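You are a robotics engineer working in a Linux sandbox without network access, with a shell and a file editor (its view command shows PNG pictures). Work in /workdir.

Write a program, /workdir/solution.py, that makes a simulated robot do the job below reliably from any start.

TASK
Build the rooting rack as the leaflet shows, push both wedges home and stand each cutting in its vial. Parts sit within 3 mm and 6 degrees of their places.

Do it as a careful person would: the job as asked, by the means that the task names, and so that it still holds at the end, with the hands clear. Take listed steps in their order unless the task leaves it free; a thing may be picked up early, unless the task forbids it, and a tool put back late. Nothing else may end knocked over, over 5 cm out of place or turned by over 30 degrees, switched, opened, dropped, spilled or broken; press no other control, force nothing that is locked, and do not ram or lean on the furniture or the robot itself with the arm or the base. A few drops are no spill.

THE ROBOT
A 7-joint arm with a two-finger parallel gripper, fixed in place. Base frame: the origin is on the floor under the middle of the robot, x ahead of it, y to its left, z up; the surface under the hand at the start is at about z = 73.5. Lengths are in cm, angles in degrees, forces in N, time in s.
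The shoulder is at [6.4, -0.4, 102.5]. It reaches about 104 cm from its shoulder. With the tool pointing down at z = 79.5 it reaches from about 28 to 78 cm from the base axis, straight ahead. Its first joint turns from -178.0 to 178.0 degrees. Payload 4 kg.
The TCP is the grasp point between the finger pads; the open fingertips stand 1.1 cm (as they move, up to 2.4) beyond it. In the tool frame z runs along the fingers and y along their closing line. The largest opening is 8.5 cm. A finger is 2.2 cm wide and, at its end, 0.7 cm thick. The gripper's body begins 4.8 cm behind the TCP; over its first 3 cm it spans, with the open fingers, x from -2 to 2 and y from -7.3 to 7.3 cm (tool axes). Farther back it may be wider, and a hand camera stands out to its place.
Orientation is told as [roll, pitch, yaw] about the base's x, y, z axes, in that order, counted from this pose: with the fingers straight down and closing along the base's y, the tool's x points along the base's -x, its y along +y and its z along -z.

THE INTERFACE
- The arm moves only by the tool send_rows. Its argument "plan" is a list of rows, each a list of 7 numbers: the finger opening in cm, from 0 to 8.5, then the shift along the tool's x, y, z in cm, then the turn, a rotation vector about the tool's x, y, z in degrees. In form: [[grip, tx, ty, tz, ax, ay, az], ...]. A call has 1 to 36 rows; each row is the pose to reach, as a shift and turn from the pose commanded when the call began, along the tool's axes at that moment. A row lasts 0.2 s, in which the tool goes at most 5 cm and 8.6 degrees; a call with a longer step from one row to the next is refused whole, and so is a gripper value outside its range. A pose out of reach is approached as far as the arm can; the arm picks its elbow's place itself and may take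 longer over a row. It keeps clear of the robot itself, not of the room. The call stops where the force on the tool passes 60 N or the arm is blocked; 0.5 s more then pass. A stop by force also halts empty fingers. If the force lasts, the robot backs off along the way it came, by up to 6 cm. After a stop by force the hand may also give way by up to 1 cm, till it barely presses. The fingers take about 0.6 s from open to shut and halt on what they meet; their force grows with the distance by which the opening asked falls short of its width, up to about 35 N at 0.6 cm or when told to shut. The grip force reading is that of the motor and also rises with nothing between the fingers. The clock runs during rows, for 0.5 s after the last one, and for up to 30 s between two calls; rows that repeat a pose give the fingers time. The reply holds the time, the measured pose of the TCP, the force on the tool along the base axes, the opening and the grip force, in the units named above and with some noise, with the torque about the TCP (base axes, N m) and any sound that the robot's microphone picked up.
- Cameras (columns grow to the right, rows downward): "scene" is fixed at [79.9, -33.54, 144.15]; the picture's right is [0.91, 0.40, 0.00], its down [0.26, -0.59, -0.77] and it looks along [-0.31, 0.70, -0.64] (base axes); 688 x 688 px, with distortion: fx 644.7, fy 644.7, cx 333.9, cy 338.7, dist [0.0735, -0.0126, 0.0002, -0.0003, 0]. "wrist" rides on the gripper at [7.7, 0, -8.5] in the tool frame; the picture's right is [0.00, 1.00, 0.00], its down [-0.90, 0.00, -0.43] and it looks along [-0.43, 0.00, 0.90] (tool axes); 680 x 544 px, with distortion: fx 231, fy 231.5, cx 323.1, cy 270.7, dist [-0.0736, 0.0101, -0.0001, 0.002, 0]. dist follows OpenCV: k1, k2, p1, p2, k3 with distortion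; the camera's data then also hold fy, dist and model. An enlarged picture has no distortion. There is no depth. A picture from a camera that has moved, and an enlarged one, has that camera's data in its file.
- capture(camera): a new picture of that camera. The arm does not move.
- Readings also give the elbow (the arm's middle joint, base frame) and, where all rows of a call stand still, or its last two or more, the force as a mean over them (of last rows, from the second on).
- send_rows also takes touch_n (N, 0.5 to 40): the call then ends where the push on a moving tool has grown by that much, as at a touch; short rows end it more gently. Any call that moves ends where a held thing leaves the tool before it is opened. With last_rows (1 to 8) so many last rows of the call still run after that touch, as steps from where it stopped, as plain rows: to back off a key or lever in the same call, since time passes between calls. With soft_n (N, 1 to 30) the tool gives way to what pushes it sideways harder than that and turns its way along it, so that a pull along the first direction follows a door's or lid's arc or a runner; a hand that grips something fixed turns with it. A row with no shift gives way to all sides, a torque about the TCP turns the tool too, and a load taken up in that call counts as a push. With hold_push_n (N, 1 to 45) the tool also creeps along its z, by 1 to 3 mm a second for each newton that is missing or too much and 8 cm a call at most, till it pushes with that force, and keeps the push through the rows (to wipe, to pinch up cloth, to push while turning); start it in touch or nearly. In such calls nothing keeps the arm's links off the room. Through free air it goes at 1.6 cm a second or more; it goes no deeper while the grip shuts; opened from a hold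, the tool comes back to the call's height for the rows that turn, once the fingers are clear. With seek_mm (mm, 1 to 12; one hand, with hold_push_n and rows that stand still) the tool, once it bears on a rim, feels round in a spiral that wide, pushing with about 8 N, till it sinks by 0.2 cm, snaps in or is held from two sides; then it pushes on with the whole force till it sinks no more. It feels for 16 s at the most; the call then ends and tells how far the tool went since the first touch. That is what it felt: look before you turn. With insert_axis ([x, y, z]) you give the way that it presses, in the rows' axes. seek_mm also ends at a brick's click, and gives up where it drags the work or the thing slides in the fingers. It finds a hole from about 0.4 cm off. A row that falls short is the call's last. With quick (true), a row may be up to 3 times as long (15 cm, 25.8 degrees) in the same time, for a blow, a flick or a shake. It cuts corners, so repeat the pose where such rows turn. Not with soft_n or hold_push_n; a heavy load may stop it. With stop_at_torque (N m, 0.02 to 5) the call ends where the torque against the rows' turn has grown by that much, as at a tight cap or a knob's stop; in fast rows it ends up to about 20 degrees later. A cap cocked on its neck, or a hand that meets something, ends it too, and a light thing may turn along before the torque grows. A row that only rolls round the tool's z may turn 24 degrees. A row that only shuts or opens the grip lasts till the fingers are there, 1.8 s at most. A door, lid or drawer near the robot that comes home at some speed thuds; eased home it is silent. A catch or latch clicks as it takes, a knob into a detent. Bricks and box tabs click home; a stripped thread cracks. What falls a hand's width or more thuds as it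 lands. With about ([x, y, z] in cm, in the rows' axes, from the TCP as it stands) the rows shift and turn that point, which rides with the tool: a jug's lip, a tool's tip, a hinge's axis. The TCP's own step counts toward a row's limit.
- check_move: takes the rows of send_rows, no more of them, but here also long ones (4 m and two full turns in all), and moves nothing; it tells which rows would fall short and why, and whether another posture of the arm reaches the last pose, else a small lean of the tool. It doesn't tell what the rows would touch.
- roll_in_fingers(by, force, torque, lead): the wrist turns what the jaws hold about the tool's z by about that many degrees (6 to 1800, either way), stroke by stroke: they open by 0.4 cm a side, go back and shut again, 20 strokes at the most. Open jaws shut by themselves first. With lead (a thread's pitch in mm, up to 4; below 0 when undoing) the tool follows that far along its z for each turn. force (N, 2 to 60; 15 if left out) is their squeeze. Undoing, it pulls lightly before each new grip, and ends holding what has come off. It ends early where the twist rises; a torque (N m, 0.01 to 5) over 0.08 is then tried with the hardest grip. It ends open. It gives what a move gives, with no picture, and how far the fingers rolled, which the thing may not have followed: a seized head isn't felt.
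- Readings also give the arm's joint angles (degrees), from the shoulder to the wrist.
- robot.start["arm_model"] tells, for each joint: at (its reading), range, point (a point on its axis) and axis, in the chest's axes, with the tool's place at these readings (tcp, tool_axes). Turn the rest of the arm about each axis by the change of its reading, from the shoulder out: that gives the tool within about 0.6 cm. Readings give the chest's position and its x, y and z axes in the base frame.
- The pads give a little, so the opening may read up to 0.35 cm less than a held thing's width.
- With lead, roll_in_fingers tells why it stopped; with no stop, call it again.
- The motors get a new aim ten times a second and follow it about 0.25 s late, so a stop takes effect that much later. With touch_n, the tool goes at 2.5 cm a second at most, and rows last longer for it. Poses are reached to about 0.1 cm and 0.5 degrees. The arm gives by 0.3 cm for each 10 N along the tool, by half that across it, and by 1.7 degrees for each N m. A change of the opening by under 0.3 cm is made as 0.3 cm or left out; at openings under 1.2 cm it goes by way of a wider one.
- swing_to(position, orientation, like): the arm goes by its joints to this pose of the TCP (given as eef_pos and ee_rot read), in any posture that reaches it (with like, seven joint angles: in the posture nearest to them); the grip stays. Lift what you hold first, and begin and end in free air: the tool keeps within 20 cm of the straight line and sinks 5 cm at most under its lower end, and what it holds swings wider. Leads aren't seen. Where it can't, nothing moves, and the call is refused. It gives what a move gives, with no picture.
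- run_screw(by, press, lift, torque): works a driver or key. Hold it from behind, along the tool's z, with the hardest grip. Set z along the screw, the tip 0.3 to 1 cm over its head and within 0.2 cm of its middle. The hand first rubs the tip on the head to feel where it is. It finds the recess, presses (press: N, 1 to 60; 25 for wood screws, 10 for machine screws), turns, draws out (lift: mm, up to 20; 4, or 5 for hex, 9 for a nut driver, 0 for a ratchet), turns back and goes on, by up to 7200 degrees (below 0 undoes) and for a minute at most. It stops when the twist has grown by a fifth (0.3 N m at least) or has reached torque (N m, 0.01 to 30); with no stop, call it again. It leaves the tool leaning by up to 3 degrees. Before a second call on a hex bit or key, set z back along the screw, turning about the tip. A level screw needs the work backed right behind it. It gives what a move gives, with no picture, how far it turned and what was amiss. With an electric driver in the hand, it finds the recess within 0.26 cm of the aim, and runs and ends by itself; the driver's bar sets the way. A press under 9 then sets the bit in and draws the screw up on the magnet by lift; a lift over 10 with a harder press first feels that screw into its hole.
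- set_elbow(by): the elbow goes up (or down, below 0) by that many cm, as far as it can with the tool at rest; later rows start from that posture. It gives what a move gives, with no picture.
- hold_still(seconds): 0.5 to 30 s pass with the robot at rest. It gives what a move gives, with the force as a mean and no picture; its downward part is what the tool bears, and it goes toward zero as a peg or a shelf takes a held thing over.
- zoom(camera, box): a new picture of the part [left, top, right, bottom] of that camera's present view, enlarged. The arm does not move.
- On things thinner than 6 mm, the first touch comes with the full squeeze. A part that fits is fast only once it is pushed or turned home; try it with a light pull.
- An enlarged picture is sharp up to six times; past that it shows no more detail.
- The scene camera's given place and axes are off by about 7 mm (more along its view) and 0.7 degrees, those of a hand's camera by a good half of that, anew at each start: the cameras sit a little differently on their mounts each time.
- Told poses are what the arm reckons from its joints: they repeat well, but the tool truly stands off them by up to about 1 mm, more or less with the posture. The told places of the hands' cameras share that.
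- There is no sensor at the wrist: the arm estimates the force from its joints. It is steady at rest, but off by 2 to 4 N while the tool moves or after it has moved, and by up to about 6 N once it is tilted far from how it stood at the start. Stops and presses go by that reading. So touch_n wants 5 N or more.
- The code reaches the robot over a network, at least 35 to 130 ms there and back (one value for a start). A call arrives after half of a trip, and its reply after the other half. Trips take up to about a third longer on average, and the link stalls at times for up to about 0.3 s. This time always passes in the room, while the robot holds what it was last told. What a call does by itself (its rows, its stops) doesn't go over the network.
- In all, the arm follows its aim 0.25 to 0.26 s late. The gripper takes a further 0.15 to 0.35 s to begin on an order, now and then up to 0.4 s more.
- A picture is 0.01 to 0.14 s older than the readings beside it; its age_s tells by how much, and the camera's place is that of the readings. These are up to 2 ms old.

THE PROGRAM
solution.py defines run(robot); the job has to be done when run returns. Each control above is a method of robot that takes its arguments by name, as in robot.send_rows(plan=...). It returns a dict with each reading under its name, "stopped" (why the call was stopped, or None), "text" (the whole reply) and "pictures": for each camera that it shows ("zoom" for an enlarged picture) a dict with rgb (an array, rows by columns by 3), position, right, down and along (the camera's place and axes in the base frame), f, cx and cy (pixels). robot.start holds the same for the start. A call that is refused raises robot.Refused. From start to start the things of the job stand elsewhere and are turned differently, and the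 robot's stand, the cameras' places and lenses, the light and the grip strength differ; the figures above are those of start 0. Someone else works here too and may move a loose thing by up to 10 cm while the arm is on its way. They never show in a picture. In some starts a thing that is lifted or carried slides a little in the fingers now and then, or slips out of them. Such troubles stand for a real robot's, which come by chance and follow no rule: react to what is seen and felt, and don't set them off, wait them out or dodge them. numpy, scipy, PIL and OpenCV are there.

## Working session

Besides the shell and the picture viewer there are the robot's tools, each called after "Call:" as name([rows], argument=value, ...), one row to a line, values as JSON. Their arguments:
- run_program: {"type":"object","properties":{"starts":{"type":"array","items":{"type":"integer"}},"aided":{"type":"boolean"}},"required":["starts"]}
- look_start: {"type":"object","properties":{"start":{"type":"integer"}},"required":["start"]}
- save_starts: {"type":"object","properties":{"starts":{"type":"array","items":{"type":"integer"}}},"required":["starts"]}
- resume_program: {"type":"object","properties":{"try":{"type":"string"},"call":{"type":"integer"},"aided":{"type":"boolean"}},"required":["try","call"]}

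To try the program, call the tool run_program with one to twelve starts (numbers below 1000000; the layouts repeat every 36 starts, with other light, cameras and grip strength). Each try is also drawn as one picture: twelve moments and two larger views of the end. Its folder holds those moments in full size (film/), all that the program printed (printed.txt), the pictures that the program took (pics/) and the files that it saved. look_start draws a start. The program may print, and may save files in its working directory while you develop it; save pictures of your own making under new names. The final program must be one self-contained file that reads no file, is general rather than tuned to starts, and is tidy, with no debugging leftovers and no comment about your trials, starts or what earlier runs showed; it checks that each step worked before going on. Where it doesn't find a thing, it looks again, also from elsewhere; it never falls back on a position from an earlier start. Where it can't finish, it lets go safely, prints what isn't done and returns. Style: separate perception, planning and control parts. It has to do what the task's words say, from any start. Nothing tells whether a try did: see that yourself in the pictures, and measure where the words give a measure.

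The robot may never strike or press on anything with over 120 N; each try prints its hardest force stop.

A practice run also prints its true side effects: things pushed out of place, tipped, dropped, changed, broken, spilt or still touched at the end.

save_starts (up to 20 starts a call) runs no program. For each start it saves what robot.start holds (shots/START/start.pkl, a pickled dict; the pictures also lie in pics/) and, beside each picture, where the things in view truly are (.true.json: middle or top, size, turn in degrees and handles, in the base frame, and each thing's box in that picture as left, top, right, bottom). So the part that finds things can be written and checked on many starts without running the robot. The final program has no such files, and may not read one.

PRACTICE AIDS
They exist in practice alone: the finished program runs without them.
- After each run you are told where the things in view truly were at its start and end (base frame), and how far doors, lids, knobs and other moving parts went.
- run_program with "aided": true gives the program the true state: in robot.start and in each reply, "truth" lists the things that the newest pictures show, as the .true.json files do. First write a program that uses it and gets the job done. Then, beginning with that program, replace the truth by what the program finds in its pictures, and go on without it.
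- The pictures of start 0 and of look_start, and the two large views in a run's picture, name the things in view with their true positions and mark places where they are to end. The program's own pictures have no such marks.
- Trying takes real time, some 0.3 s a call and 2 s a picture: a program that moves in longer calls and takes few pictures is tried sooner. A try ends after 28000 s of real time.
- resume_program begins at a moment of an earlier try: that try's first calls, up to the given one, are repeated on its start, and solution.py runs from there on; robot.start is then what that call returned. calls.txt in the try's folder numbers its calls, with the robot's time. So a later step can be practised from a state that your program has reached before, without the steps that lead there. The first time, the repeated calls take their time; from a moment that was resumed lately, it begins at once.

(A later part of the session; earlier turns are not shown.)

Call:
run_program(starts=[9,18,6,8,10,11,12,13,14,15])

```text
start 9: the program ran to its end; ended at 1069 s after 751 calls; force stops 0; side effects: none; picture: runs/050_start9/film.png
truly, at the start (base frame, cm): side cheek middle [59.7, 21.0, 79.6], turned -90.0 degrees; locking wedge middle [47.2, 5.1, 75.4], turned 37.0 degrees; side cheek middle [59.7, -24.0, 79.6], turned -90.0 degrees; locking wedge middle [39.9, -36.4, 75.4], turned -162.0 degrees; top rail middle [40.7, -1.5, 76.1], turned -90.0 degrees; rooting vial middle [42.3, 37.9, 79.9], turned 75.0 degrees; tradescantia cutting middle [54.9, -38.2, 75.8], turned 158.0 degrees; rooting vial middle [74.4, 26.2, 74.9], turned -88.0 degrees; pothos cutting middle [48.2, -3.7, 75.8], turned 3.0 degrees; rooting vial middle [47.8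, 24.4, 79.9], turned 89.0 degrees; coleus cutting middle [51.7, -29.2, 75.8], turned 123.0 degrees; rooting vial middle [66.5, 10.3, 79.9], turned 4.0 degrees; philodendron cutting middle [45.5, -41.4, 75.8], turned -96.0 degrees; slate sign middle [60.7, 32.0, 76.8], turned -90.0 degrees; work board middle [50.9, -1.5, 76.6], turned -90.0 degrees; rooting rack base middle [58.1, -1.5, 75.4], turned -90.0 degrees
truly, at the end (base frame, cm): side cheek middle [58.2, 12.3, 80.2], turned -90.0 degrees; locking wedge middle [58.2, 12.5, 84.4], turned -90.0 degrees; side cheek middle [58.2, -15.3, 80.2], turned -90.0 degrees; locking wedge middle [58.1, -15.5, 84.4], turned 90.0 degrees; top rail middle [58.2, -1.5, 82.9], turned -90.0 degrees; rooting vial middle [58.2, -4.7, 80.7], turned -15.0 degrees; tradescantia cutting middle [58.2, 8.1, 87.8], turned 6.0 degrees; rooting vial middle [58.2, -11.1, 80.7], turned -60.0 degrees; pothos cutting middle [58.2, 1.7, 87.7], turned 136.0 degrees; rooting vial middle [58.2, 1.7, 80.7], turned 90.0 degrees; coleus cutting middle [58.2, -4.7, 87.7], turned 174.0 degrees; rooting vial middle [58.2, 8.1, 80.7], turned 15.0 degrees; philodendron cutting middle [58.2, -11.2, 87.8], turned 137.0 degrees; slate sign middle [54.7, -1.5, 77.2], turned -90.0 degrees; rooting rack base middle [58.2, -1.5, 75.4], turned -90.0 degrees; work board middle [50.9, -1.5, 76.6], turned -90.0 degrees
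vial 3: the vial has slid in the fingers
purple cutting: it stirred in the fingers
purple cutting: the purple cutting cannot be made out in the fingers
Not done: nothing
calls 750 real 1348 t 1068.9

start 18: the program ran to its end; ended at 1173 s after 862 calls; force stops 0; side effects: none; picture: runs/050_start18/film.png
truly, at the start (base frame, cm): side cheek middle [34.4, 50.0, 79.6], turned -45.0 degrees; locking wedge middle [39.2, 28.1, 75.4], turned -168.0 degrees; side cheek middle [66.2, 18.1, 79.6], turned -45.0 degrees; locking wedge middle [72.4, 0.7, 75.4], turned -4.0 degrees; top rail middle [36.9, 20.6, 76.1], turned -45.0 degrees; rooting vial middle [6.4, 44.0, 79.9], turned -117.0 degrees; tradescantia cutting middle [54.4, -3.2, 75.6], turned -48.0 degrees; rooting vial middle [44.5, 25.5, 79.9], turned 49.0 degrees; pothos cutting middle [49.9, 2.8, 75.8], turned 47.0 degrees; rooting vial middle [17.9, 35.6, 79.9], turned -155.0 degrees; coleus cutting middle [64.6, 9.4, 75.8], turned 179.0 degrees; rooting vial middle [21.8, 58.5, 79.9], turned 70.0 degrees; philodendron cutting middle [71.5, 11.4, 75.8], turned -140.0 degrees; slate sign middle [27.3, 58.4, 76.8], turned -45.0 degrees; work board middle [44.1, 27.9, 76.6], turned -45.0 degrees; rooting rack base middle [49.3, 33.0, 75.4], turned -45.0 degrees
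truly, at the end (base frame, cm): side cheek middle [39.5, 42.8, 80.2], turned -45.0 degrees; locking wedge middle [39.3, 43.0, 84.4], turned -45.0 degrees; side cheek middle [59.1, 23.2, 81.3], turned -45.0 degrees; locking wedge middle [59.1, 23.2, 85.5], turned 135.0 degrees; top rail middle [49.3, 33.1, 83.5], turned -45.0 degrees; rooting vial middle [56.0, 26.3, 80.7], turned 120.0 degrees; tradescantia cutting middle [42.5, 39.8, 87.8], turned 80.0 degrees; rooting vial middle [51.5, 30.7, 80.7], turned 49.0 degrees; pothos cutting middle [47.1, 35.3, 87.7], turned -179.0 degrees; rooting vial middle [42.5, 39.8, 80.7], turned 158.0 degrees; coleus cutting middle [51.5, 30.7, 87.7], turned -162.0 degrees; rooting vial middle [47.0, 35.3, 80.7], turned 70.0 degrees; philodendron cutting middle [56.1, 26.3, 87.8], turned -158.0 degrees; slate sign middle [46.8, 30.5, 77.2], turned -45.0 degrees; rooting rack base middle [49.3, 33.0, 75.4], turned -45.0 degrees; work board middle [44.1, 27.9, 76.6], turned -45.0 degrees
vial 1: the vial is not where it was
vial 2: the vial is not where it was
purple cutting: it stirred in the fingers
red cutting: it stirred in the fingers
red cutting: the red cutting does not sit in its place
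yellow cutting: it stirred in the fingers
yellow cutting: the yellow cutting does not sit in its place
Not done: nothing
calls 860 real 1540 t 1172.5

start 6: the program ran to its end; ended at 1290 s after 877 calls; force stops 0; side effects: none; picture: runs/050_start6/film.png
truly, at the start (base frame, cm): side cheek middle [27.3, 50.0, 79.6], turned -45.0 degrees; locking wedge middle [24.6, 66.0, 74.1], turned -44.0 degrees; side cheek middle [59.1, 18.1, 79.6], turned -45.0 degrees; locking wedge middle [49.4, 11.2, 75.4], turned -102.0 degrees; top rail middle [29.8, 20.6, 76.1], turned -45.0 degrees; rooting vial middle [38.1, 25.5, 79.9], turned 130.0 degrees; tradescantia cutting middle [62.0, 2.4, 75.8], turned 135.0 degrees; rooting vial middle [27.3, 33.0, 79.9], turned -179.0 degrees; pothos cutting middle [59.5, -9.7, 75.7], turned 42.0 degrees; rooting vial middle [48.2, 38.1, 79.9], turned 32.0 degrees; coleus cutting middle [44.0, 2.7, 75.8], turned -100.0 degrees; rooting vial middle [41.1, 45.3, 79.9], turned 158.0 degrees; philodendron cutting middle [57.9, 8.4, 75.8], turned -63.0 degrees; slate sign middle [20.3, 58.4, 76.8], turned -45.0 degrees
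truly, at the end (base frame, cm): side cheek middle [32.4, 42.7, 80.2], turned -45.0 degrees; locking wedge middle [32.3, 42.9, 84.4], turned -45.0 degrees; side cheek middle [52.0, 23.2, 80.2], turned -45.0 degrees; locking wedge middle [52.2, 23.0, 84.4], turned 135.0 degrees; top rail middle [42.2, 33.0, 82.9], turned -45.0 degrees; rooting vial middle [44.5, 30.7, 80.7], turned 145.0 degrees; tradescantia cutting middle [35.4, 39.7, 87.8], turned 51.0 degrees; rooting vial middle [49.1, 26.2, 80.7], turned -179.0 degrees; pothos cutting middle [40.0, 35.2, 87.7], turned -165.0 degrees; rooting vial middle [39.9, 35.2, 80.7], turned 51.0 degrees; coleus cutting middle [44.5, 30.7, 87.7], turned -157.0 degrees; rooting vial middle [35.5, 39.8, 80.7], turned 159.0 degrees; philodendron cutting middle [49.0, 26.2, 87.8], turned -8.0 degrees; slate sign middle [39.8, 30.5, 77.2], turned -45.0 degrees; rooting rack base middle [42.3, 33.0, 75.4], turned -45.0 degrees; work board middle [37.1, 27.9, 76.6], turned -45.0 degrees
top rail: the top rail has slid in the fingers
vial 1: the vial has slid in the fingers
vial 3: the vial is not where it was
purple cutting: the purple cutting has slid in the fingers
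yellow cutting: it stirred in the fingers
yellow cutting: it stirred in the fingers
Not done: nothing
calls 869 real 1590 t 1289.9

start 8: the program ran to its end; ended at 635 s after 423 calls; force stops 0; side effects: none; picture: runs/050_start8/film.png
truly, at the start (base frame, cm): side cheek middle [34.4, 57.0, 79.6], turned -45.0 degrees; locking wedge middle [19.1, 67.5, 75.4], turned -67.0 degrees; side cheek middle [66.2, 25.2, 79.6], turned -45.0 degrees; locking wedge middle [60.1, 38.9, 75.4], turned 136.0 degrees; top rail middle [36.9, 27.7, 76.1], turned -45.0 degrees; rooting vial middle [38.4, 38.4, 79.9], turned -109.0 degrees; tradescantia cutting middle [72.1, 29.7, 75.7], turned -141.0 degrees; rooting vial middle [23.9, 51.9, 79.9], turned 102.0 degrees; pothos cutting middle [61.0, 23.8, 76.1], turned 27.0 degrees; rooting vial middle [42.1, 30.7, 79.9], turned -12.0 degrees; coleus cutting middle [74.1, 19.6, 75.8], turned -115.0 degrees; rooting vial middle [16.0, 59.8, 79.9], turned 180.0 degrees; philodendron cutting middle [74.1, 8.7, 75.8], turned 119.0 degrees; slate sign middle [27.3, 65.5, 76.8], turned -45.0 degrees; work board middle [44.1, 34.9, 76.6], turned -45.0 degrees; rooting rack base middle [49.3, 40.1, 75.4], turned -45.0 degrees
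truly, at the end (base frame, cm): side cheek middle [39.5, 49.9, 80.2], turned -45.0 degrees; locking wedge middle [19.1, 67.5, 75.4], turned -67.0 degrees; side cheek middle [66.2, 25.2, 79.6], turned -45.0 degrees; locking wedge middle [60.1, 38.9, 75.4], turned 136.0 degrees; top rail middle [36.9, 27.7, 76.1], turned -45.0 degrees; rooting vial middle [38.4, 38.4, 79.9], turned -109.0 degrees; tradescantia cutting middle [71.8, 29.7, 75.7], turned -138.0 degrees; rooting vial middle [23.9, 51.9, 79.9], turned 102.0 degrees; pothos cutting middle [61.1, 23.8, 76.1], turned 28.0 degrees; rooting vial middle [42.1, 30.7, 79.9], turned -12.0 degrees; coleus cutting middle [52.5, 22.1, 75.8], turned -166.0 degrees; rooting vial middle [16.0, 59.8, 79.9], turned 180.0 degrees; philodendron cutting middle [74.1, 8.7, 75.8], turned 119.0 degrees; slate sign middle [27.3, 65.5, 76.8], turned -45.0 degrees; work board middle [44.1, 34.9, 76.6], turned -45.0 degrees; rooting rack base middle [49.3, 40.1, 75.4], turned -45.0 degrees
right cheek: it stirred in the fingers
right cheek: it stirred in the fingers
right cheek: it stirred in the fingers
right cheek: it stirred in the fingers
Giving up: the right cheek could not be fitted.
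Not done: right cheek, slate, top rail, left wedge, right wedge, vial 1, vial 2, vial 3, vial 4, purple cutting, green cutting, red cutting, yellow cutting
calls 423 real 752 t 634.6

start 10: the program ran to its end; ended at 895 s after 659 calls; force stops 0; side effects: none; picture: runs/050_start10/film.png
truly, at the start (base frame, cm): side cheek middle [34.4, 50.0, 79.6], turned -45.0 degrees; locking wedge middle [39.9, 10.2, 75.4], turned -61.0 degrees; side cheek middle [66.2, 18.1, 79.6], turned -45.0 degrees; locking wedge middle [50.2, 15.7, 75.4], turned 51.0 degrees; top rail middle [36.9, 20.6, 76.1], turned -45.0 degrees; rooting vial middle [36.5, 29.0, 79.9], turned 161.0 degrees; tradescantia cutting middle [68.7, 10.4, 75.8], turned -126.0 degrees; rooting vial middle [19.9, 53.5, 79.9], turned -149.0 degrees; pothos cutting middle [67.7, 1.8, 75.8], turned -66.0 degrees; rooting vial middle [48.3, 23.0, 79.9], turned -50.0 degrees; coleus cutting middle [73.6, 18.1, 75.7], turned 158.0 degrees; rooting vial middle [15.8, 36.6, 79.9], turned -17.0 degrees; philodendron cutting middle [54.2, 1.0, 75.8], turned 107.0 degrees; slate sign middle [27.3, 58.4, 76.8], turned -45.0 degrees; work board middle [44.1, 27.9, 76.6], turned -45.0 degrees; rooting rack base middle [49.3, 33.0, 75.4], turned -45.0 degrees
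truly, at the end (base frame, cm): side cheek middle [39.5, 42.7, 80.2], turned -45.0 degrees; locking wedge middle [59.1, 23.0, 84.4], turned 135.0 degrees; side cheek middle [59.0, 23.2, 80.2], turned -45.0 degrees; locking wedge middle [39.3, 42.9, 84.4], turned -45.0 degrees; top rail middle [49.2, 33.0, 82.9], turned -45.0 degrees; rooting vial middle [42.5, 39.7, 80.7], turned 147.0 degrees; tradescantia cutting middle [42.5, 39.8, 87.8], turned -141.0 degrees; rooting vial middle [56.0, 26.2, 80.7], turned -149.0 degrees; pothos cutting middle [47.0, 35.3, 87.7], turned -150.0 degrees; rooting vial middle [47.0, 35.2, 80.7], turned -50.0 degrees; coleus cutting middle [51.4, 30.8, 87.7], turned -156.0 degrees; rooting vial middle [51.5, 30.7, 80.7], turned -17.0 degrees; philodendron cutting middle [56.1, 26.2, 87.8], turned -164.0 degrees; slate sign middle [46.8, 30.5, 77.2], turned -45.0 degrees; rooting rack base middle [49.3, 33.0, 75.4], turned -45.0 degrees; work board middle [44.1, 27.9, 76.6], turned -45.0 degrees
green cutting: it stirred in the fingers
Not done: nothing
calls 659 real 1205 t 895.4

start 11: the program ran to its end; ended at 1457 s after 1001 calls; force stops 0; side effects: none; picture: runs/050_start11/film.png
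truly, at the start (base frame, cm): side cheek middle [37.9, 53.5, 79.6], turned -45.0 degrees; locking wedge middle [53.9, 46.0, 75.4], turned -57.0 degrees; side cheek middle [69.8, 21.7, 79.6], turned -45.0 degrees; locking wedge middle [63.0, -4.8, 75.4], turned 54.0 degrees; top rail middle [40.4, 24.2, 76.1], turned -45.0 degrees; rooting vial middle [12.0, 48.6, 79.9], turned -70.0 degrees; tradescantia cutting middle [77.6, 17.5, 75.8], turned 165.0 degrees; rooting vial middle [24.8, 59.8, 79.9], turned -84.0 degrees; pothos cutting middle [75.6, 10.0, 75.8], turned -125.0 degrees; rooting vial middle [36.7, 41.6, 79.9], turned -136.0 degrees; coleus cutting middle [57.9, 12.4, 76.0], turned 131.0 degrees; rooting vial middle [44.0, 56.7, 79.9], turned 59.0 degrees; philodendron cutting middle [47.3, 28.5, 75.8], turned -153.0 degrees; slate sign middle [30.9, 62.0, 76.8], turned -45.0 degrees
truly, at the end (base frame, cm): side cheek middle [62.5, 26.8, 80.2], turned 135.0 degrees; locking wedge middle [62.7, 26.6, 84.4], turned 135.0 degrees; side cheek middle [43.1, 46.3, 80.2], turned -45.0 degrees; locking wedge middle [42.9, 46.4, 84.4], turned -45.0 degrees; top rail middle [52.8, 36.5, 82.9], turned -45.0 degrees; rooting vial middle [59.6, 29.7, 80.7], turned -70.0 degrees; tradescantia cutting middle [46.1, 43.4, 87.8], turned -159.0 degrees; rooting vial middle [55.1, 34.3, 80.7], turned -84.0 degrees; pothos cutting middle [50.6, 38.7, 87.7], turned 167.0 degrees; rooting vial middle [46.0, 43.4, 80.7], turned -151.0 degrees; coleus cutting middle [55.1, 34.2, 87.7], turned 154.0 degrees; rooting vial middle [50.5, 38.8, 80.7], turned 74.0 degrees; philodendron cutting middle [59.6, 29.7, 87.8], turned 156.0 degrees; slate sign middle [50.4, 34.0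, 77.2], turned -45.0 degrees; rooting rack base middle [52.8, 36.5, 75.4], turned -45.0 degrees; work board middle [47.7, 31.4, 76.6], turned -45.0 degrees
left cheek: it slipped out of the fingers
right cheek: no room for the fingers at the cheek
right cheek: the cheek is not where it was
vial 2: the vial is not where it was
purple cutting: it stirred in the fingers
purple cutting: the purple cutting has slid in the fingers
purple cutting: the purple cutting has slid in the fingers
purple cutting: the purple cutting is not where it was
green cutting: it stirred in the fingers
green cutting: the green cutting cannot be made out in the fingers
green cutting: the green cutting is not where it was
red cutting: it stirred in the fingers
red cutting: the red cutting lies otherwise than it seemed
red cutting: it stirred in the fingers
yellow cutting: it stirred in the fingers
yellow cutting: the yellow cutting has slid in the fingers
yellow cutting: it stirred in the fingers
Not done: nothing
calls 993 real 1668 t 1457.2

start 12: the program ran to its end; ended at 966 s after 788 calls; force stops 0; side effects: none; picture: runs/050_start12/film.png
truly, at the start (base frame, cm): side cheek middle [34.4, 64.1, 79.6], turned -45.0 degrees; locking wedge middle [22.9, 57.4, 75.4], turned 108.0 degrees; side cheek middle [66.2, 32.3, 79.6], turned -45.0 degrees; locking wedge middle [60.4, 29.5, 75.4], turned 79.0 degrees; top rail middle [36.9, 34.8, 76.1], turned -45.0 degrees; rooting vial middle [25.6, 52.3, 79.9], turned 51.0 degrees; tradescantia cutting middle [64.0, 7.7, 75.8], turned -39.0 degrees; rooting vial middle [17.4, 68.4, 79.9], turned 109.0 degrees; pothos cutting middle [59.6, 16.7, 75.8], turned 143.0 degrees; rooting vial middle [39.3, 67.9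, 79.9], turned -133.0 degrees; coleus cutting middle [67.9, 26.0, 75.8], turned 82.0 degrees; rooting vial middle [26.9, 66.8, 79.9], turned -70.0 degrees; philodendron cutting middle [74.0, 18.9, 75.8], turned -135.0 degrees; slate sign middle [27.3, 72.6, 76.8], turned -45.0 degrees; work board middle [44.1, 42.0, 76.6], turned -45.0 degrees; rooting rack base middle [49.3, 47.1, 75.4], turned -45.0 degrees
truly, at the end (base frame, cm): side cheek middle [39.5, 57.0, 80.2], turned -45.0 degrees; locking wedge middle [39.4, 57.1, 84.4], turned -45.0 degrees; side cheek middle [59.0, 37.4, 80.2], turned -45.0 degrees; locking wedge middle [59.2, 37.2, 84.4], turned 135.0 degrees; top rail middle [49.2, 47.2, 82.9], turned -45.0 degrees; rooting vial middle [47.0, 49.4, 80.7], turned 51.0 degrees; tradescantia cutting middle [42.6, 54.0, 87.8], turned 129.0 degrees; rooting vial middle [51.5, 44.9, 80.7], turned 49.0 degrees; pothos cutting middle [47.1, 49.4, 87.7], turned 167.0 degrees; rooting vial middle [42.5, 54.0, 80.7], turned -132.0 degrees; coleus cutting middle [51.5, 44.9, 87.7], turned 124.0 degrees; rooting vial middle [56.0, 40.4, 80.7], turned -144.0 degrees; philodendron cutting middle [56.1, 40.4, 87.8], turned -164.0 degrees; slate sign middle [46.8, 44.7, 77.2], turned -45.0 degrees; rooting rack base middle [49.3, 47.1, 75.4], turned -45.0 degrees; work board middle [44.1, 42.0, 76.6], turned -45.0 degrees
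green cutting: it stirred in the fingers
red cutting: it stirred in the fingers
red cutting: the red cutting has slid in the fingers
red cutting: the red cutting has slid in the fingers
red cutting: the red cutting has slid in the fingers
red cutting: the red cutting has slid in the fingers
red cutting: the red cutting has slid in the fingers
red cutting: the red cutting has slid in the fingers
red cutting: the red cutting has slid in the fingers
Not done: nothing
calls 786 real 1314 t 966.4

start 13: the program ran to its end; ended at 1084 s after 800 calls; force stops 0; side effects: rack cutting1 broken; picture: runs/050_start13/film.png
truly, at the start (base frame, cm): side cheek middle [59.6, 16.0, 79.6], turned -90.0 degrees; locking wedge middle [48.7, -3.5, 75.4], turned -58.0 degrees; side cheek middle [59.7, -29.0, 79.6], turned -90.0 degrees; locking wedge middle [66.1, -26.1, 75.4], turned -69.0 degrees; top rail middle [40.7, -6.5, 76.1], turned -90.0 degrees; rooting vial middle [56.0, 26.8, 79.9], turned 14.0 degrees; tradescantia cutting middle [48.2, -16.1, 75.8], turned 158.0 degrees; rooting vial middle [54.9, 21.1, 79.9], turned 23.0 degrees; pothos cutting middle [61.0, -33.6, 75.8], turned -73.0 degrees; rooting vial middle [48.9, 5.0, 79.9], turned -30.0 degrees; coleus cutting middle [47.7, -25.4, 75.8], turned 165.0 degrees; rooting vial middle [52.7, 35.4, 79.9], turned 59.0 degrees; philodendron cutting middle [55.2, -39.8, 75.8], turned -162.0 degrees; slate sign middle [60.6, 27.0, 76.8], turned -90.0 degrees; work board middle [50.9, -6.5, 76.6], turned -90.0 degrees
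truly, at the end (base frame, cm): side cheek middle [58.2, 7.3, 80.2], turned -90.0 degrees; locking wedge middle [58.2, 7.5, 84.4], turned -90.0 degrees; side cheek middle [58.1, -20.3, 80.2], turned -90.0 degrees; locking wedge middle [58.1, -20.5, 84.4], turned 90.0 degrees; top rail middle [58.1, -6.5, 82.9], turned -90.0 degrees; rooting vial middle [58.2, -16.1, 80.7], turned -1.0 degrees; tradescantia cutting middle [58.2, 3.0, 87.8], turned 53.0 degrees; rooting vial middle [58.2, -3.3, 80.7], turned -18.0 degrees; pothos cutting middle [58.2, -3.4, 87.7], turned 134.0 degrees; rooting vial middle [58.2, 3.1, 80.7], turned -45.0 degrees; coleus cutting middle [58.3, -9.8, 87.7], turned 157.0 degrees; rooting vial middle [58.2, -9.7, 80.7], turned 57.0 degrees; philodendron cutting middle [58.2, -16.1, 87.8], turned 152.0 degrees; slate sign middle [54.7, -6.5, 77.2], turned -90.0 degrees; rooting rack base middle [58.2, -6.5, 75.4], turned -90.0 degrees; work board middle [50.9, -6.5, 76.6], turned -90.0 degrees
slate: it slipped out of the fingers
top rail: the top rail has slid in the fingers
vial 3: the vial is not where it was
vial 3: the vial has slid in the fingers
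green cutting: it stirred in the fingers
green cutting: the green cutting cannot be made out in the fingers
yellow cutting: it stirred in the fingers
Not done: nothing
calls 800 real 1392 t 1084.1

start 14: the program ran to its end; ended at 1269 s after 798 calls; force stops 0; side effects: none; picture: runs/050_start14/film.png
truly, at the start (base frame, cm): side cheek middle [30.9, 53.5, 79.6], turned -45.0 degrees; locking wedge middle [14.9, 58.0, 75.4], turned -17.0 degrees; side cheek middle [62.7, 21.7, 79.6], turned -45.0 degrees; locking wedge middle [40.2, 25.7, 75.4], turned 103.0 degrees; top rail middle [33.3, 24.1, 76.1], turned -45.0 degrees; rooting vial middle [29.6, 62.7, 79.9], turned 34.0 degrees; tradescantia cutting middle [72.7, 9.2, 75.8], turned 120.0 degrees; rooting vial middle [34.9, 58.7, 79.9], turned -12.0 degrees; pothos cutting middle [24.5, 25.0, 75.8], turned -132.0 degrees; rooting vial middle [6.9, 47.9, 79.9], turned 126.0 degrees; coleus cutting middle [49.3, 19.3, 75.8], turned 16.0 degrees; rooting vial middle [16.8, 46.0, 79.9], turned 18.0 degrees; philodendron cutting middle [47.4, 5.6, 75.8], turned -104.0 degrees; slate sign middle [23.8, 62.0, 76.8], turned -45.0 degrees; work board middle [40.6, 31.4, 76.6], turned -45.0 degrees; rooting rack base middle [45.7, 36.5, 75.4], turned -45.0 degrees
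truly, at the end (base frame, cm): side cheek middle [36.0, 46.3, 80.2], turned -45.0 degrees; locking wedge middle [35.9, 46.4, 84.4], turned -45.0 degrees; side cheek middle [55.5, 26.7, 80.2], turned -45.0 degrees; locking wedge middle [55.6, 26.5, 84.4], turned 135.0 degrees; top rail middle [45.7, 36.5, 82.9], turned -45.0 degrees; rooting vial middle [48.0, 34.2, 80.7], turned -26.0 degrees; tradescantia cutting middle [40.8, 80.3, 75.3], turned -126.0 degrees; rooting vial middle [39.0, 43.3, 80.7], turned -42.0 degrees; pothos cutting middle [24.5, 25.0, 75.8], turned -132.0 degrees; rooting vial middle [52.6, 29.8, 80.7], turned 120.0 degrees; coleus cutting middle [49.3, 19.3, 75.8], turned 16.0 degrees; rooting vial middle [43.5, 38.7, 80.7], turned 19.0 degrees; philodendron cutting middle [47.4, 5.6, 75.8], turned -104.0 degrees; slate sign middle [43.3, 34.0, 77.2], turned -45.0 degrees; rooting rack base middle [45.7, 36.5, 75.4], turned -45.0 degrees; work board middle [40.6, 31.4, 76.6], turned -45.0 degrees
top rail: it slipped out of the fingers
vial 4: it slipped out of the fingers
purple cutting: it stirred in the fingers
purple cutting: no purple cutting is to be had
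purple cutting: no purple cutting is to be had
purple cutting: no purple cutting is to be had
purple cutting: no purple cutting is to be had
purple cutting: no purple cutting is to be had
purple cutting: no purple cutting is to be had
purple cutting: no purple cutting is to be had
purple cutting: no purple cutting is to be had
purple cutting: no purple cutting is to be had
purple cutting: no purple cutting is to be had
purple cutting: no purple cutting is to be had
purple cutting: no purple cutting is to be had
purple cutting: no purple cutting is to be had
purple cutting: no purple cutting is to be had
purple cutting: no purple cutting is to be had
Giving up: the purple cutting could not be fitted.
Not done: purple cutting, green cutting, red cutting, yellow cutting
calls 797 real 1373 t 1269.0

start 15: the program ran to its end; ended at 1717 s after 1102 calls; force stops 0; side effects: none; picture: runs/050_start15/film.png
truly, at the start (base frame, cm): side cheek middle [27.3, 57.0, 79.6], turned -45.0 degrees; locking wedge middle [7.0, 46.5, 75.4], turned 128.0 degrees; side cheek middle [59.2, 25.2, 79.6], turned -45.0 degrees; locking wedge middle [36.7, 34.5, 75.4], turned 93.0 degrees; top rail middle [29.8, 27.7, 76.1], turned -45.0 degrees; rooting vial middle [36.3, 68.7, 74.9], turned 137.0 degrees; tradescantia cutting middle [65.4, 29.0, 75.8], turned 34.0 degrees; rooting vial middle [8.1, 54.0, 79.9], turned -35.0 degrees; pothos cutting middle [49.2, 23.0, 76.1], turned -16.0 degrees; rooting vial middle [22.2, 47.0, 79.9], turned 87.0 degrees; coleus cutting middle [62.6, 1.6, 75.7], turned 30.0 degrees; rooting vial middle [0.5, 51.1, 79.9], turned 104.0 degrees; philodendron cutting middle [57.1, -3.0, 75.8], turned 150.0 degrees; slate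 sign middle [20.3, 65.5, 76.8], turned -45.0 degrees; work board middle [37.1, 34.9, 76.6], turned -45.0 degrees; rooting rack base middle [42.2, 40.1, 75.4], turned -45.0 degrees
truly, at the end (base frame, cm): side cheek middle [20.2, 47.9, 77.1], turned -49.0 degrees; locking wedge middle [35.3, 24.2, 78.1], turned 131.0 degrees; side cheek middle [38.3, 27.1, 78.0], turned -49.0 degrees; locking wedge middle [16.8, 45.3, 77.1], turned -49.0 degrees; top rail middle [27.2, 35.7, 77.6], turned -49.0 degrees; rooting vial middle [36.3, 68.7, 74.9], turned 137.0 degrees; tradescantia cutting middle [65.5, 28.9, 75.8], turned 34.0 degrees; rooting vial middle [63.3, 18.7, 79.9], turned 30.0 degrees; pothos cutting middle [45.1, 22.4, 75.8], turned 13.0 degrees; rooting vial middle [35.2, 47.2, 80.7], turned 90.0 degrees; coleus cutting middle [62.6, 1.5, 75.7], turned 29.0 degrees; rooting vial middle [0.5, 51.1, 79.9], turned 103.0 degrees; philodendron cutting middle [57.1, -3.0, 75.8], turned 150.0 degrees; slate sign middle [39.5, 37.9, 77.2], turned -45.0 degrees; rooting rack base middle [42.0, 40.4, 75.4], turned -45.0 degrees; work board middle [37.1, 34.9, 76.6], turned -45.0 degrees
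right cheek: it stirred in the fingers
vial 2: the vial lies otherwise than it seemed
vial 2: the vial would not go in
vial 2: the vial would not go in
vial 2: the vial would not go in
vial 2: the vial would not go in
vial 2: the vial would not go in
vial 2: the vial would not go in
vial 2: it slipped out of the fingers
vial 2: the vial would not go in
Giving up: the vial 2 could not be fitted.
Not done: vial 2, vial 3, vial 4, purple cutting, green cutting, red cutting, yellow cutting
calls 1102 real 2449 t 1717.2
```

```bash
cd /workdir; cat dev/lg; grep -n -e STEP -e SEATED -e PRINT runs/050_start18/log.txt | cut -c1-110 | sed -n 1,40p;  grep -e STEP -e SEATED -e PRINT runs/050_start15/log.txt | cut -c1-110 | sed -n 1,36p
```

```text
#!/bin/bash
# lg RUN from to [all]
awk -v a=$2 -v b=$3 '{n=substr($1,2)+0; if(n>=a&&n<=b)print}' /workdir/runs/$1/log.txt | if [ -z "$4" ]; then grep -v " fit follow_rack\| fit at_rack\| share \|STEP"; else cat; fi | sed 's/np.float64//g; s/array//g; s/  */ /g' | cut -c1-170
25:#25 STEP left cheek real 136
71:#58 SEATED left cheek [0.03 0.23]
73:#59 STEP left cheek real 190
74:#59 STEP right cheek real 190
121:#92 SEATED right cheek [0.03 0.1 ]
123:#93 STEP right cheek real 239
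124:#93 STEP slate real 239
146:#112 STEP slate real 276
195:#147 SEATED slate [0.03 0.1 ]
197:#148 STEP slate real 321
198:#148 STEP top rail real 321
249:#187 SEATED top rail [0.07 0.07]
251:#188 STEP top rail real 372
252:#188 STEP left wedge real 372
297:#222 SEATED left wedge [1.8  0.52]
299:#223 STEP left wedge real 429
315:#234 SEATED left wedge [0.02 0.04]
316:#234 STEP right wedge real 447
365:#268 SEATED right wedge [1.69 0.01]
367:#269 STEP right wedge real 503
383:#280 SEATED right wedge [0.03 0.02]
384:#280 STEP left wedge real 522
400:#291 SEATED left wedge [0.02 0.04]
401:#291 STEP vial 1 real 537
409:#295 PRINT vial 1: the vial is not where it was
411:#296 STEP vial 1 real 544
471:#347 SEATED vial 1 [0.05 0.2 ]
473:#348 STEP vial 1 real 645
474:#348 STEP vial 2 real 645
483:#353 PRINT vial 2: the vial is not where it was
485:#354 STEP vial 2 real 651
543:#405 SEATED vial 2 [0.05 0.23]
545:#406 STEP vial 2 real 745
546:#406 STEP vial 3 real 745
592:#440 SEATED vial 3 [0.04 0.15]
594:#441 STEP vial 3 real 799
595:#441 STEP vial 4 real 799
653:#486 SEATED vial 4 [0.05 0.22]
655:#487 STEP vial 4 real 930
656:#487 STEP purple cutting real 930
#25 STEP left cheek real 133
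#58 SEATED left cheek [0.05 0.11]
#59 STEP left cheek real 188
#59 STEP right cheek real 188
#81 PRINT right cheek: it stirred in the fingers
#82 STEP right cheek real 224
#92 STEP right cheek real 242
#126 SEATED right cheek [0.04 0.18]
#127 STEP right cheek real 294
#127 STEP slate real 294
#161 SEATED slate [0.02 0.06]
#162 STEP slate real 338
#162 STEP top rail real 338
#202 SEATED top rail [0.04 0.09]
#203 STEP top rail real 390
#203 STEP left wedge real 390
#237 SEATED left wedge [1.72 0.04]
#238 STEP left wedge real 450
#249 SEATED left wedge [0.01 0.04]
#249 STEP right wedge real 467
#284 SEATED right wedge [1.71 0.09]
#285 STEP right wedge real 517
#296 SEATED right wedge [0.03 0.03]
#296 STEP left wedge real 536
#308 SEATED left wedge [0.02 0.05]
#308 STEP vial 1 real 553
#341 SEATED vial 1 [0.01 0.09]
#342 STEP vial 1 real 612
#342 STEP vial 2 real 612
#347 PRINT vial 2: the vial lies otherwise than it seemed
#348 STEP vial 2 real 618
#440 PRINT vial 2: the vial would not go in
#441 STEP vial 2 real 930
#452 STEP vial 2 real 951
#543 PRINT vial 2: the vial would not go in
#544 STEP vial 2 real 1162
```

```bash
cd /workdir; dev/lg 050_start15 320 400 all | grep -v share | cut -c1-140
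```

```text
#323 held VIAL [320, 321, 323] [ 0.01 -0.01 0.1 0.01 -0.25 0. ] s0.49 at [-9.51 0. 12.49]
#324 send_ n2 {'touch_n': 8.0} t438 [-9.57 0. 21.23] F [ 0.1 0.1 -0.7] g 2.81 24.4 
#328 fit follow_rack rack [325, 326, 328] [ 0. 0.09 0. 0. 0. -0.05] s0.63 at [0. 0.08 0. ]
#328 fit follow_rack rack [325, 326, 328] [ 0. 0.09 0. 0. 0. -0.05] s0.63 at [0. 0.08 0. ]
#328 fit at_rack rack [325] [ 0.06 -0.03 -0. 0. -0. 0. ] s0.74 at [-0.02 0.06 -0.01]
#328 fit at_rack rack [326] [ 0.05 -0.03 0. 0. -0. 0. ] s0.56 at [-0.01 0.06 -0.01]
#328 fit at_rack rack [328] [-0.06 -0.05 -0. -0. 0. 0. ] s0.62 at [-0.02 0.06 0.04]
#328 held VIAL [325, 326, 328] [-0.03 -0.08 -0.01 0.02 0.22 -0. ] s0.48 at [-9.61 -0.13 10.07]
#329 send_ n2 t443 [-9.6 0.06 20.4 ] F [-0.9 0.5 -1.6] g 2.81 25.2 
#330 send_ n29 {'touch_n': 6} t449 [-9.56 0.09 12.45] F [ 0.5 -0.6 -1.7] g 2.81 24.6 
#331 send_ n6 {'touch_n': 6} t451 [-9.59 0.1 11.89] F [ 0.6 -0.1 -0.8] g 2.81 23.8 
#335 fit follow_rack rack [332, 333, 335] [ 0.02 0.11 0. 0. 0. -0.22] s0.65 at [0.02 0.07 0. ]
#335 fit follow_rack rack [332, 333, 335] [ 0.02 0.11 0. 0. 0. -0.22] s0.64 at [0.02 0.07 0. ]
#335 fit at_rack rack [332] [ 0.05 0.01 0. -0. -0. 0. ] s0.73 at [0.02 0.05 0.01]
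#335 fit at_rack rack [333] [ 0.08 0. 0. 0. 0. -0. ] s0.67 at [0.02 0.08 0. ]
#335 fit at_rack rack [335] [-0.07 -0.06 -0. -0. 0. 0. ] s0.68 at [-0.02 0.08 0.05]
#335 held VIAL [332, 333, 335] [-0. 0.02 -0.03 -0.01 0.14 -0. ] s0.55 at [-9.64 -0.01 0.76]
#336 send_ n2 t454 [-9.6 0.09 11.89] F [ 0.8 -0.4 -0.4] g 4.0 0.1 
#337 send_ n4 t456 [-9.57 0.12 14.92] F [ 0.1 0.4 -0.9] g 4.0 0.2 
#341 fit follow_rack rack [338, 339, 341] [0. 0.1 0. 0. 0. 0.03] s0.65 at [ 0. 0.11 -0. ]
#341 fit follow_rack rack [338, 339, 341] [0. 0.1 0. 0. 0. 0.03] s0.65 at [0. 0.11 0. ]
#341 fit at_rack rack [338] [ 0.06 -0.02 0. -0. 0. 0. ] s0.74 at [-0. 0.06 -0.01]
#341 fit at_rack rack [339] [ 0.1 -0.03 -0. -0. -0. -0. ] s0.72 at [ 0. 0.11 -0.01]
#341 fit at_rack rack [341] [-0.07 -0.06 -0. -0. 0. 0. ] s0.61 at [-0.02 0.07 0.05]
#341 fit check_seated VIAL [338, 339, 341] [-0. 0.01 0.01 0.02 0.09 0. ] s0.53 at [-9.6 0.01 0.81]
#341 fit check_seated VIAL [338, 339, 341] [-0. 0.04 0.01 0.22 0.11 0. ] s0.54 at [-9.6 0.04 0.81]
#341 SEATED vial 1 [0.01 0.09]
#342 send_ n1 t458 [-9.57 0.12 14.89] F [ 0.1 0.5 -0.7] g 4.0 0.0 
#342 STEP vial 1 real 612
#342 STEP vial 2 real 612
#342 PLAN vial 2 ('vial', ([-24.4 , 21.62, 0.5 ]), '>', ([-3.2, 0. , 0.8]), True, (2.8), 30, 60, (3.0))
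#343 send_ n2 t459 [-9.57 0.12 14.89] F [ 0.1 0.4 -0.7] g 4.0 0.0 
#344 swing n0 t464 [-24.29 10.87 18.95] F [-0.9 0.2 1. ] g 4.0 0.0 
#345 send_ n1 t464 [-24.26 10.82 14.96] F [-1.1 0.1 -0.1] g 4.0 0.1 
#347 fit confirm VIAL [346, 347] [-0.05 -0.08 0. 0. -0. 0.99] s0.46 at [-24.58 21.67 0.5 ]
#347 fit confirm VIAL [346, 347] [-0.05 -0.08 0. 0. -0. 0.98] s0.46 at [-24.58 21.67 0.5 ]
#347 fit confirm VIAL [346, 347] [-0.05 -0.08 0. 0. -0. 0.97] s0.46 at [-24.58 21.67 0.5 ]
#347 fit right_way_round rack [347] [-0. 0. 0. -0. -0. 0.02] s0.21 at [-24.58 21.67 0.5 ]
#347 fit right_way_round rack [347] [-0.04 -0.01 0. -0. 0. -0.14] s0.41 at [-24.23 10.63 0.5 ]
#347 PRINT vial 2: the vial lies otherwise than it seemed
#348 send_ n1 t466 [-24.24 10.87 15. ] F [-1. 0.3 0.9] g 4.0 0.1 
#348 STEP vial 2 real 618
#348 PLAN vial 2 ('vial', ([-34.03, -14.23, 0. ]), '>', ([-3.2, 0. , 0.8]), True, (2.8), 0, 0, (0.2))
#349 send_ n2 t468 [-24.24 10.87 15. ] F [-1.1 0.2 0.9] g 4.0 0.1 
#350 send_ n2 t470 [-24.25 10.84 19.07] F [-1.9 -0.1 -0.8] g 4.0 0.0 
#351 swing n0 t482 [-34.02 -14.19 14.72] F [-1.1 0.5 0.1] g 4.0 0.1 
#353 fit confirm VIAL [352, 353] [ 0.05 -0.07 0. 0. 0. 0. ] s0.45 at [-33.98 -14.3 0. ]
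#353 fit confirm VIAL [352, 353] [ 0.05 -0.07 0. 0. 0. 0. ] s0.45 at [-33.98 -14.3 0. ]
#353 fit confirm VIAL [352, 353] [ 0.05 -0.07 0. 0. 0. 0. ] s0.45 at [-33.98 -14.3 0. ]
#354 send_ n2 {'touch_n': 8.0} t484 [-33.92 -14.34 11.04] F [-0. 0.4 -0.2] g 4.0 0.0 
#355 send_ n2 t486 [-33.94 -14.34 11.04] F [-0. 0.3 0. ] g 2.81 23.8 
#356 send_ n3 t487 [-33.95 -14.32 12.62] F [-0.1 0.4 -0.9] g 2.81 23.4 
#357 send_ n4 t488 [-33.92 -14.31 23.54] F [-1. 0.1 -0.6] g 2.81 24.2 
#358 swing n0 t491 [-3.17 0.03 27.57] F [0.1 0. 0.2] g 2.81 24.1 
#359 send_ n2 t492 [-3.2 -0.03 23.53] F [ 0.4 -0.6 -1.1] g 2.81 24.0 
#363 held VIAL [360, 361, 363] [ 0.26 -0.06 -0.03 -0.12 -1.85 -0. ] s0.48 at [-3.27 -0.02 12.5 ]
#364 send_ n2 {'touch_n': 8.0} t497 [-3.37 -0.28 21.06] F [-0.1 0.2 0. ] g 2.81 24.5 
#368 fit follow_rack rack [365, 366, 368] [ 0.02 0.1 0. 0. 0. -0.03] s0.65 at [0.02 0.1 0. ]
#368 fit follow_rack rack [365, 366, 368] [ 0.02 0.1 0. 0. 0. -0.03] s0.65 at [0.02 0.1 0. ]
#368 fit at_rack rack [365] [-0.02 -0.08 -0. -0. 0. 0. ] s0.71 at [ 0.03 0.07 -0.03]
#368 fit at_rack rack [366] [-0.07 -0.07 -0. -0. -0. 0. ] s0.51 at [-0. 0.09 -0.03]
#368 fit at_rack rack [368] [-0.07 -0.05 -0. -0. 0. -0. ] s0.60 at [-0.02 0.07 0.05]
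#368 held VIAL [365, 366, 368] [-0.05 0.03 -0.01 -0.02 -0.23 0. ] s0.46 at [-3.28 -0.07 10.04]
#369 send_ n2 t501 [-3.3 -0.23 20.28] F [-0.4 -0.1 -0.4] g 2.81 24.0 
#370 send_ n29 {'touch_n': 6} t507 [-3.37 -0.21 12.84] F [ 0.1 0. -0.3] g 2.81 23.8 stopped in row 29: the force on the tool changed by as m
#371 send_ n10 {'touch_n': 6} t509 [-3.38 -0.22 12.83] F [-0.2 -0.1 -0.5] g 2.81 23.6 stopped in row 5: the force on the tool changed by as 
#375 fit follow_rack rack [372, 373, 375] [0. 0.01 0. 0. 0. 0.1 ] s0.56 at [0. 0.02 0. ]
#375 fit follow_rack rack [372, 373, 375] [0. 0.02 0. 0. 0. 0.1 ] s0.56 at [0. 0.02 0. ]
#375 fit at_rack rack [372] [ 0.01 -0.04 0. -0. -0. -0. ] s0.64 at [ 0.03 0.01 -0.02]
#375 fit at_rack rack [373] [-0. 0. 0. 0. 0. -0.] s0.58 at [-0. 0. 0.]
#375 fit at_rack rack [375] [-0.03 -0.03 -0. -0. 0. -0. ] s0.41 at [-0.01 0.03 0.02]
#375 held VIAL [372, 373, 375] [-0.16 0. 0.18 0.22 4.49 -0. ] s0.49 at [-2.82 0.45 1.68]
#376 send_ n29 t518 [-3.3 -0.19 20.9 ] F [ 2.8 -0.5 -2.3] g 2.81 23.9 
#380 fit follow_rack rack [377, 378, 380] [ 0.29 -0.25 0. 0. 0. -0.03] s0.30 at [ 0.29 -0.25 0. ]
#380 fit follow_rack rack [377, 378, 380] [ 0.29 -0.26 0. 0. 0. -0.07] s0.30 at [ 0.29 -0.27 0. ]
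#380 fit at_rack rack [377] [ 0.37 -0.01 -0. -0. -0. 0. ] s0.45 at [ 0.27 -0.26 0. ]
#380 fit at_rack rack [378] [ 0.06 0.06 -0. -0. -0. -0. ] s0.18 at [ 0. -0.08 0.02]
#380 fit at_rack rack [380] [-0.08 -0.03 -0. -0. 0. -0. ] s0.12 at [-0.03 0.07 0.03]
#380 held VIAL [377, 378, 380] [-0.02 -0.02 0.01 0.01 0.06 -0. ] s0.34 at [-3.13 0.03 9.87]
#381 send_ n2 t522 [-3.32 -0.14 20.32] F [ 0.5 0.1 -1.5] g 2.81 24.5 
#382 send_ n29 {'touch_n': 6} t528 [-3.31 -0.19 13.07] F [ 0.4 -0.1 -0.6] g 2.81 23.7 stopped in row 28: the force on the tool changed by as
#383 send_ n12 {'touch_n': 6} t530 [-3.33 -0.16 13.05] F [-0.2 -0.1 -1.2] g 2.81 24.1 stopped in row 5: the force on the tool changed by as 
#387 fit follow_rack rack [384, 385, 387] [ 0.22 -0.16 0. 0. 0. -0.36] s0.32 at [ 0.22 -0.18 0. ]
#387 fit follow_rack rack [384, 385, 387] [ 0.22 -0.16 0. 0. 0. -0.37] s0.32 at [ 0.22 -0.18 0. ]
#387 fit at_rack rack [384] [ 0.26 0.06 -0. 0. -0. 0. ] s0.45 at [ 0.15 -0.22 0.04]
#387 fit at_rack rack [385] [ 0.02 0.2 -0. 0. -0. 0. ] s0.39 at [-0.1 -0.13 0.11]
#387 fit at_rack rack [387] [-0.18 -0.04 -0. -0. 0. -0. ] s0.21 at [-0.1 0.15 0.04]
#387 held VIAL [384, 385, 387] [ 0.05 -0.03 0.07 0.01 -0.15 -0. ] s0.45 at [-3.16 0.1 1.95]
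#388 send_ n29 t539 [-3.3 -0.2 20.83] F [ 0.2 -0.5 -2.3] g 2.81 23.9 
#392 fit follow_rack rack [389, 390, 392] [ 0.08 -0.21 0. 0. 0. 0.97] s0.43 at [ 0.08 -0.16 0. ]
#392 fit follow_rack rack [389, 390, 392] [ 0.08 -0.21 0. 0. 0. 0.98] s0.43 at [ 0.08 -0.16 0. ]
#392 fit at_rack rack [389] [ 0.02 -0. -0. 0. -0. 0. ] s0.62 at [ 0.02 -0.01 -0. ]
#392 fit at_rack rack [390] [-0.14 0.14 -0. -0. -0. 0. ] s0.41 at [-0.19 0.01 0.05]
#392 fit at_rack rack [392] [-0.07 0.01 -0. -0. 0. -0. ] s0.17 at [-0.05 0.05 -0. ]
#392 held VIAL [389, 390, 392] [ 0.01 -0. 0. 0.01 -0.09 0. ] s0.43 at [-3.13 0.02 9.8 ]
#393 send_ n2 t542 [-3.33 -0.54 20.37] F [-1.5 -0.2 -0.7] g 2.81 23.6 
#394 send_ n29 {'touch_n': 6} t549 [-3.36 -0.53 13.04] F [-1.1 0.2 0. ] g 2.81 24.0 stopped in row 27: the force on the tool changed by as m
#395 send_ n12 {'touch_n': 6} t550 [-3.32 -0.52 13.02] F [-0.7 -0.3 -1. ] g 2.81 24.1 stopped in row 6: the force on the tool changed by as 
#399 fit follow_rack rack [396, 397, 399] [-0.01 -0.25 0. 0. 0. 0.75] s0.39 at [-0.01 -0.21 0. ]
#399 fit follow_rack rack [396, 397, 399] [-0.01 -0.25 0. 0. 0. 0.76] s0.39 at [-0.01 -0.21 0. ]
#399 fit at_rack rack [396] [-0. 0.01 0. -0. 0. 0. ] s0.56 at [-0.01 -0. 0. ]
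#399 fit at_rack rack [397] [-0.09 0.09 0. 0. -0. -0. ] s0.51 at [-0.12 0.01 0.05]
#399 fit at_rack rack [399] [-0.14 0.03 0. 0. -0. -0. ] s0.24 at [-0.11 0.1 -0.02]
#399 held VIAL [396, 397, 399] [-0. 0.04 0.04 0.03 -0.04 0. ] s0.42 at [-3.19 -0.27 1.95]
#400 send_ n29 t559 [-3.35 -0.59 20.83] F [-0.8 -0.6 -0.9] g 2.81 24.2 
```

```bash
cd /workdir; ls runs/050_start15/ runs/050_start15/film | head -40; cat dev/t_w.py; cat dev/show2.py
```

```text
runs/050_start15/:
calls.txt
film
film.png
fits.pkl
log.txt
piccalls.pkl
pics
printed.txt
solution.py
state127.pkl
state162.pkl
state203.pkl
state238.pkl
state249.pkl
state25.pkl
state285.pkl
state296.pkl
state308.pkl
state342.pkl
state348.pkl
state452.pkl
state555.pkl
state59.pkl
state658.pkl
state761.pkl
state864.pkl
state92.pkl
state967.pkl
state978.pkl

runs/050_start15/film:
00_0s.png
01_688s.png
02_949s.png
03_1185s.png
04_1266s.png
05_1359s.png
06_1420s.png
07_1462s.png
from common import *
for run in sys.argv[1:]:
    F=load_fits(run); seen=set(); print(run)
    for f in F:
        if f['who']=='check_seated' and f['calls'][0] not in seen and f['name'] in ('WEDGE','VIAL','CUTTING'):
            seen.add(f['calls'][0]); V=f['get'](); out=[]
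            for side in (-1,1):
                P=shift(side*14.0,0,9)@turn(Z,90+90*side); C=shift(side*13.8,0,2)
                hid=[h for h in f['hiders'] if norm(h.pose[:3,3]-P[:3,3])>2.3 or h.half.max()>2.5]
                p,s=fit_pose(V,WEDGE,P,(0.3,0.05,0.02,0,0,0),hid)
                c,t=fit_pose(V,CHEEK,C,(0.1,0.05,0.02,0,0,0),[h for h in f['hiders'] if norm((h.pose[:3,3]-C[:3,3])[:2])>0.3])
                out.append(f"w{p[0,3]:.2f}/{s:.2f} c{c[0,3]:.2f}/{t:.2f}")
            print('  ',f['calls'][0],f['name'],round(f['pose'][0,3],1),*out)
from common import *
# show2 RUN call[:who]... : whole picture with fitted rack and (cyan) part
run=sys.argv[1]; F=load_fits(run); ims=[]; size=int(os.environ.get('SZ',760))
for a in sys.argv[2:]:
    c,_,who=a.partition(':'); c=int(c)
    fs=[f for f in F if c in f['calls'] and who in f['who']]; f=fs[0]; v=f['get']()[f['calls'].index(c)]
    k=size/v.size[0]; im=cv2.resize(bgr(v),None,fx=k,fy=k,interpolation=cv2.INTER_CUBIC)
    po=f['pose'] if os.environ.get('IN') else f['out']
    for pc in visible_pieces(v,f['shape'],po,f['hiders']):
        for q in (v.project(apply(po,pc[::2]))+0.5)*k-0.5: cv2.circle(im,(int(round(q[0])),int(round(q[1]))),1,(0,0,255),-1)
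    cv2.putText(im,f"{c} {f['who']} {f['s']:.2f}",(4,14),0,0.5,(255,255,255)); ims.append(cv2.copyMakeBorder(im,0,size-len(im),0,0,0))
n=int(os.environ.get('COLS',2))
while len(ims)%n: ims.append(0*ims[0])
cv2.imwrite('view/a.png',np.vstack([np.hstack(ims[i:i+n]) for i in range(0,len(ims),n)]))
```

```bash
cd /workdir; SZ=520 COLS=3 dev/py dev/show2.py 050_start15 365:in_hand 366:in_hand 368:in_hand 372:in_hand 373:in_hand 375:in_hand 377:in_hand 378:in_hand 380:in_hand
```

```text
(no output)
```

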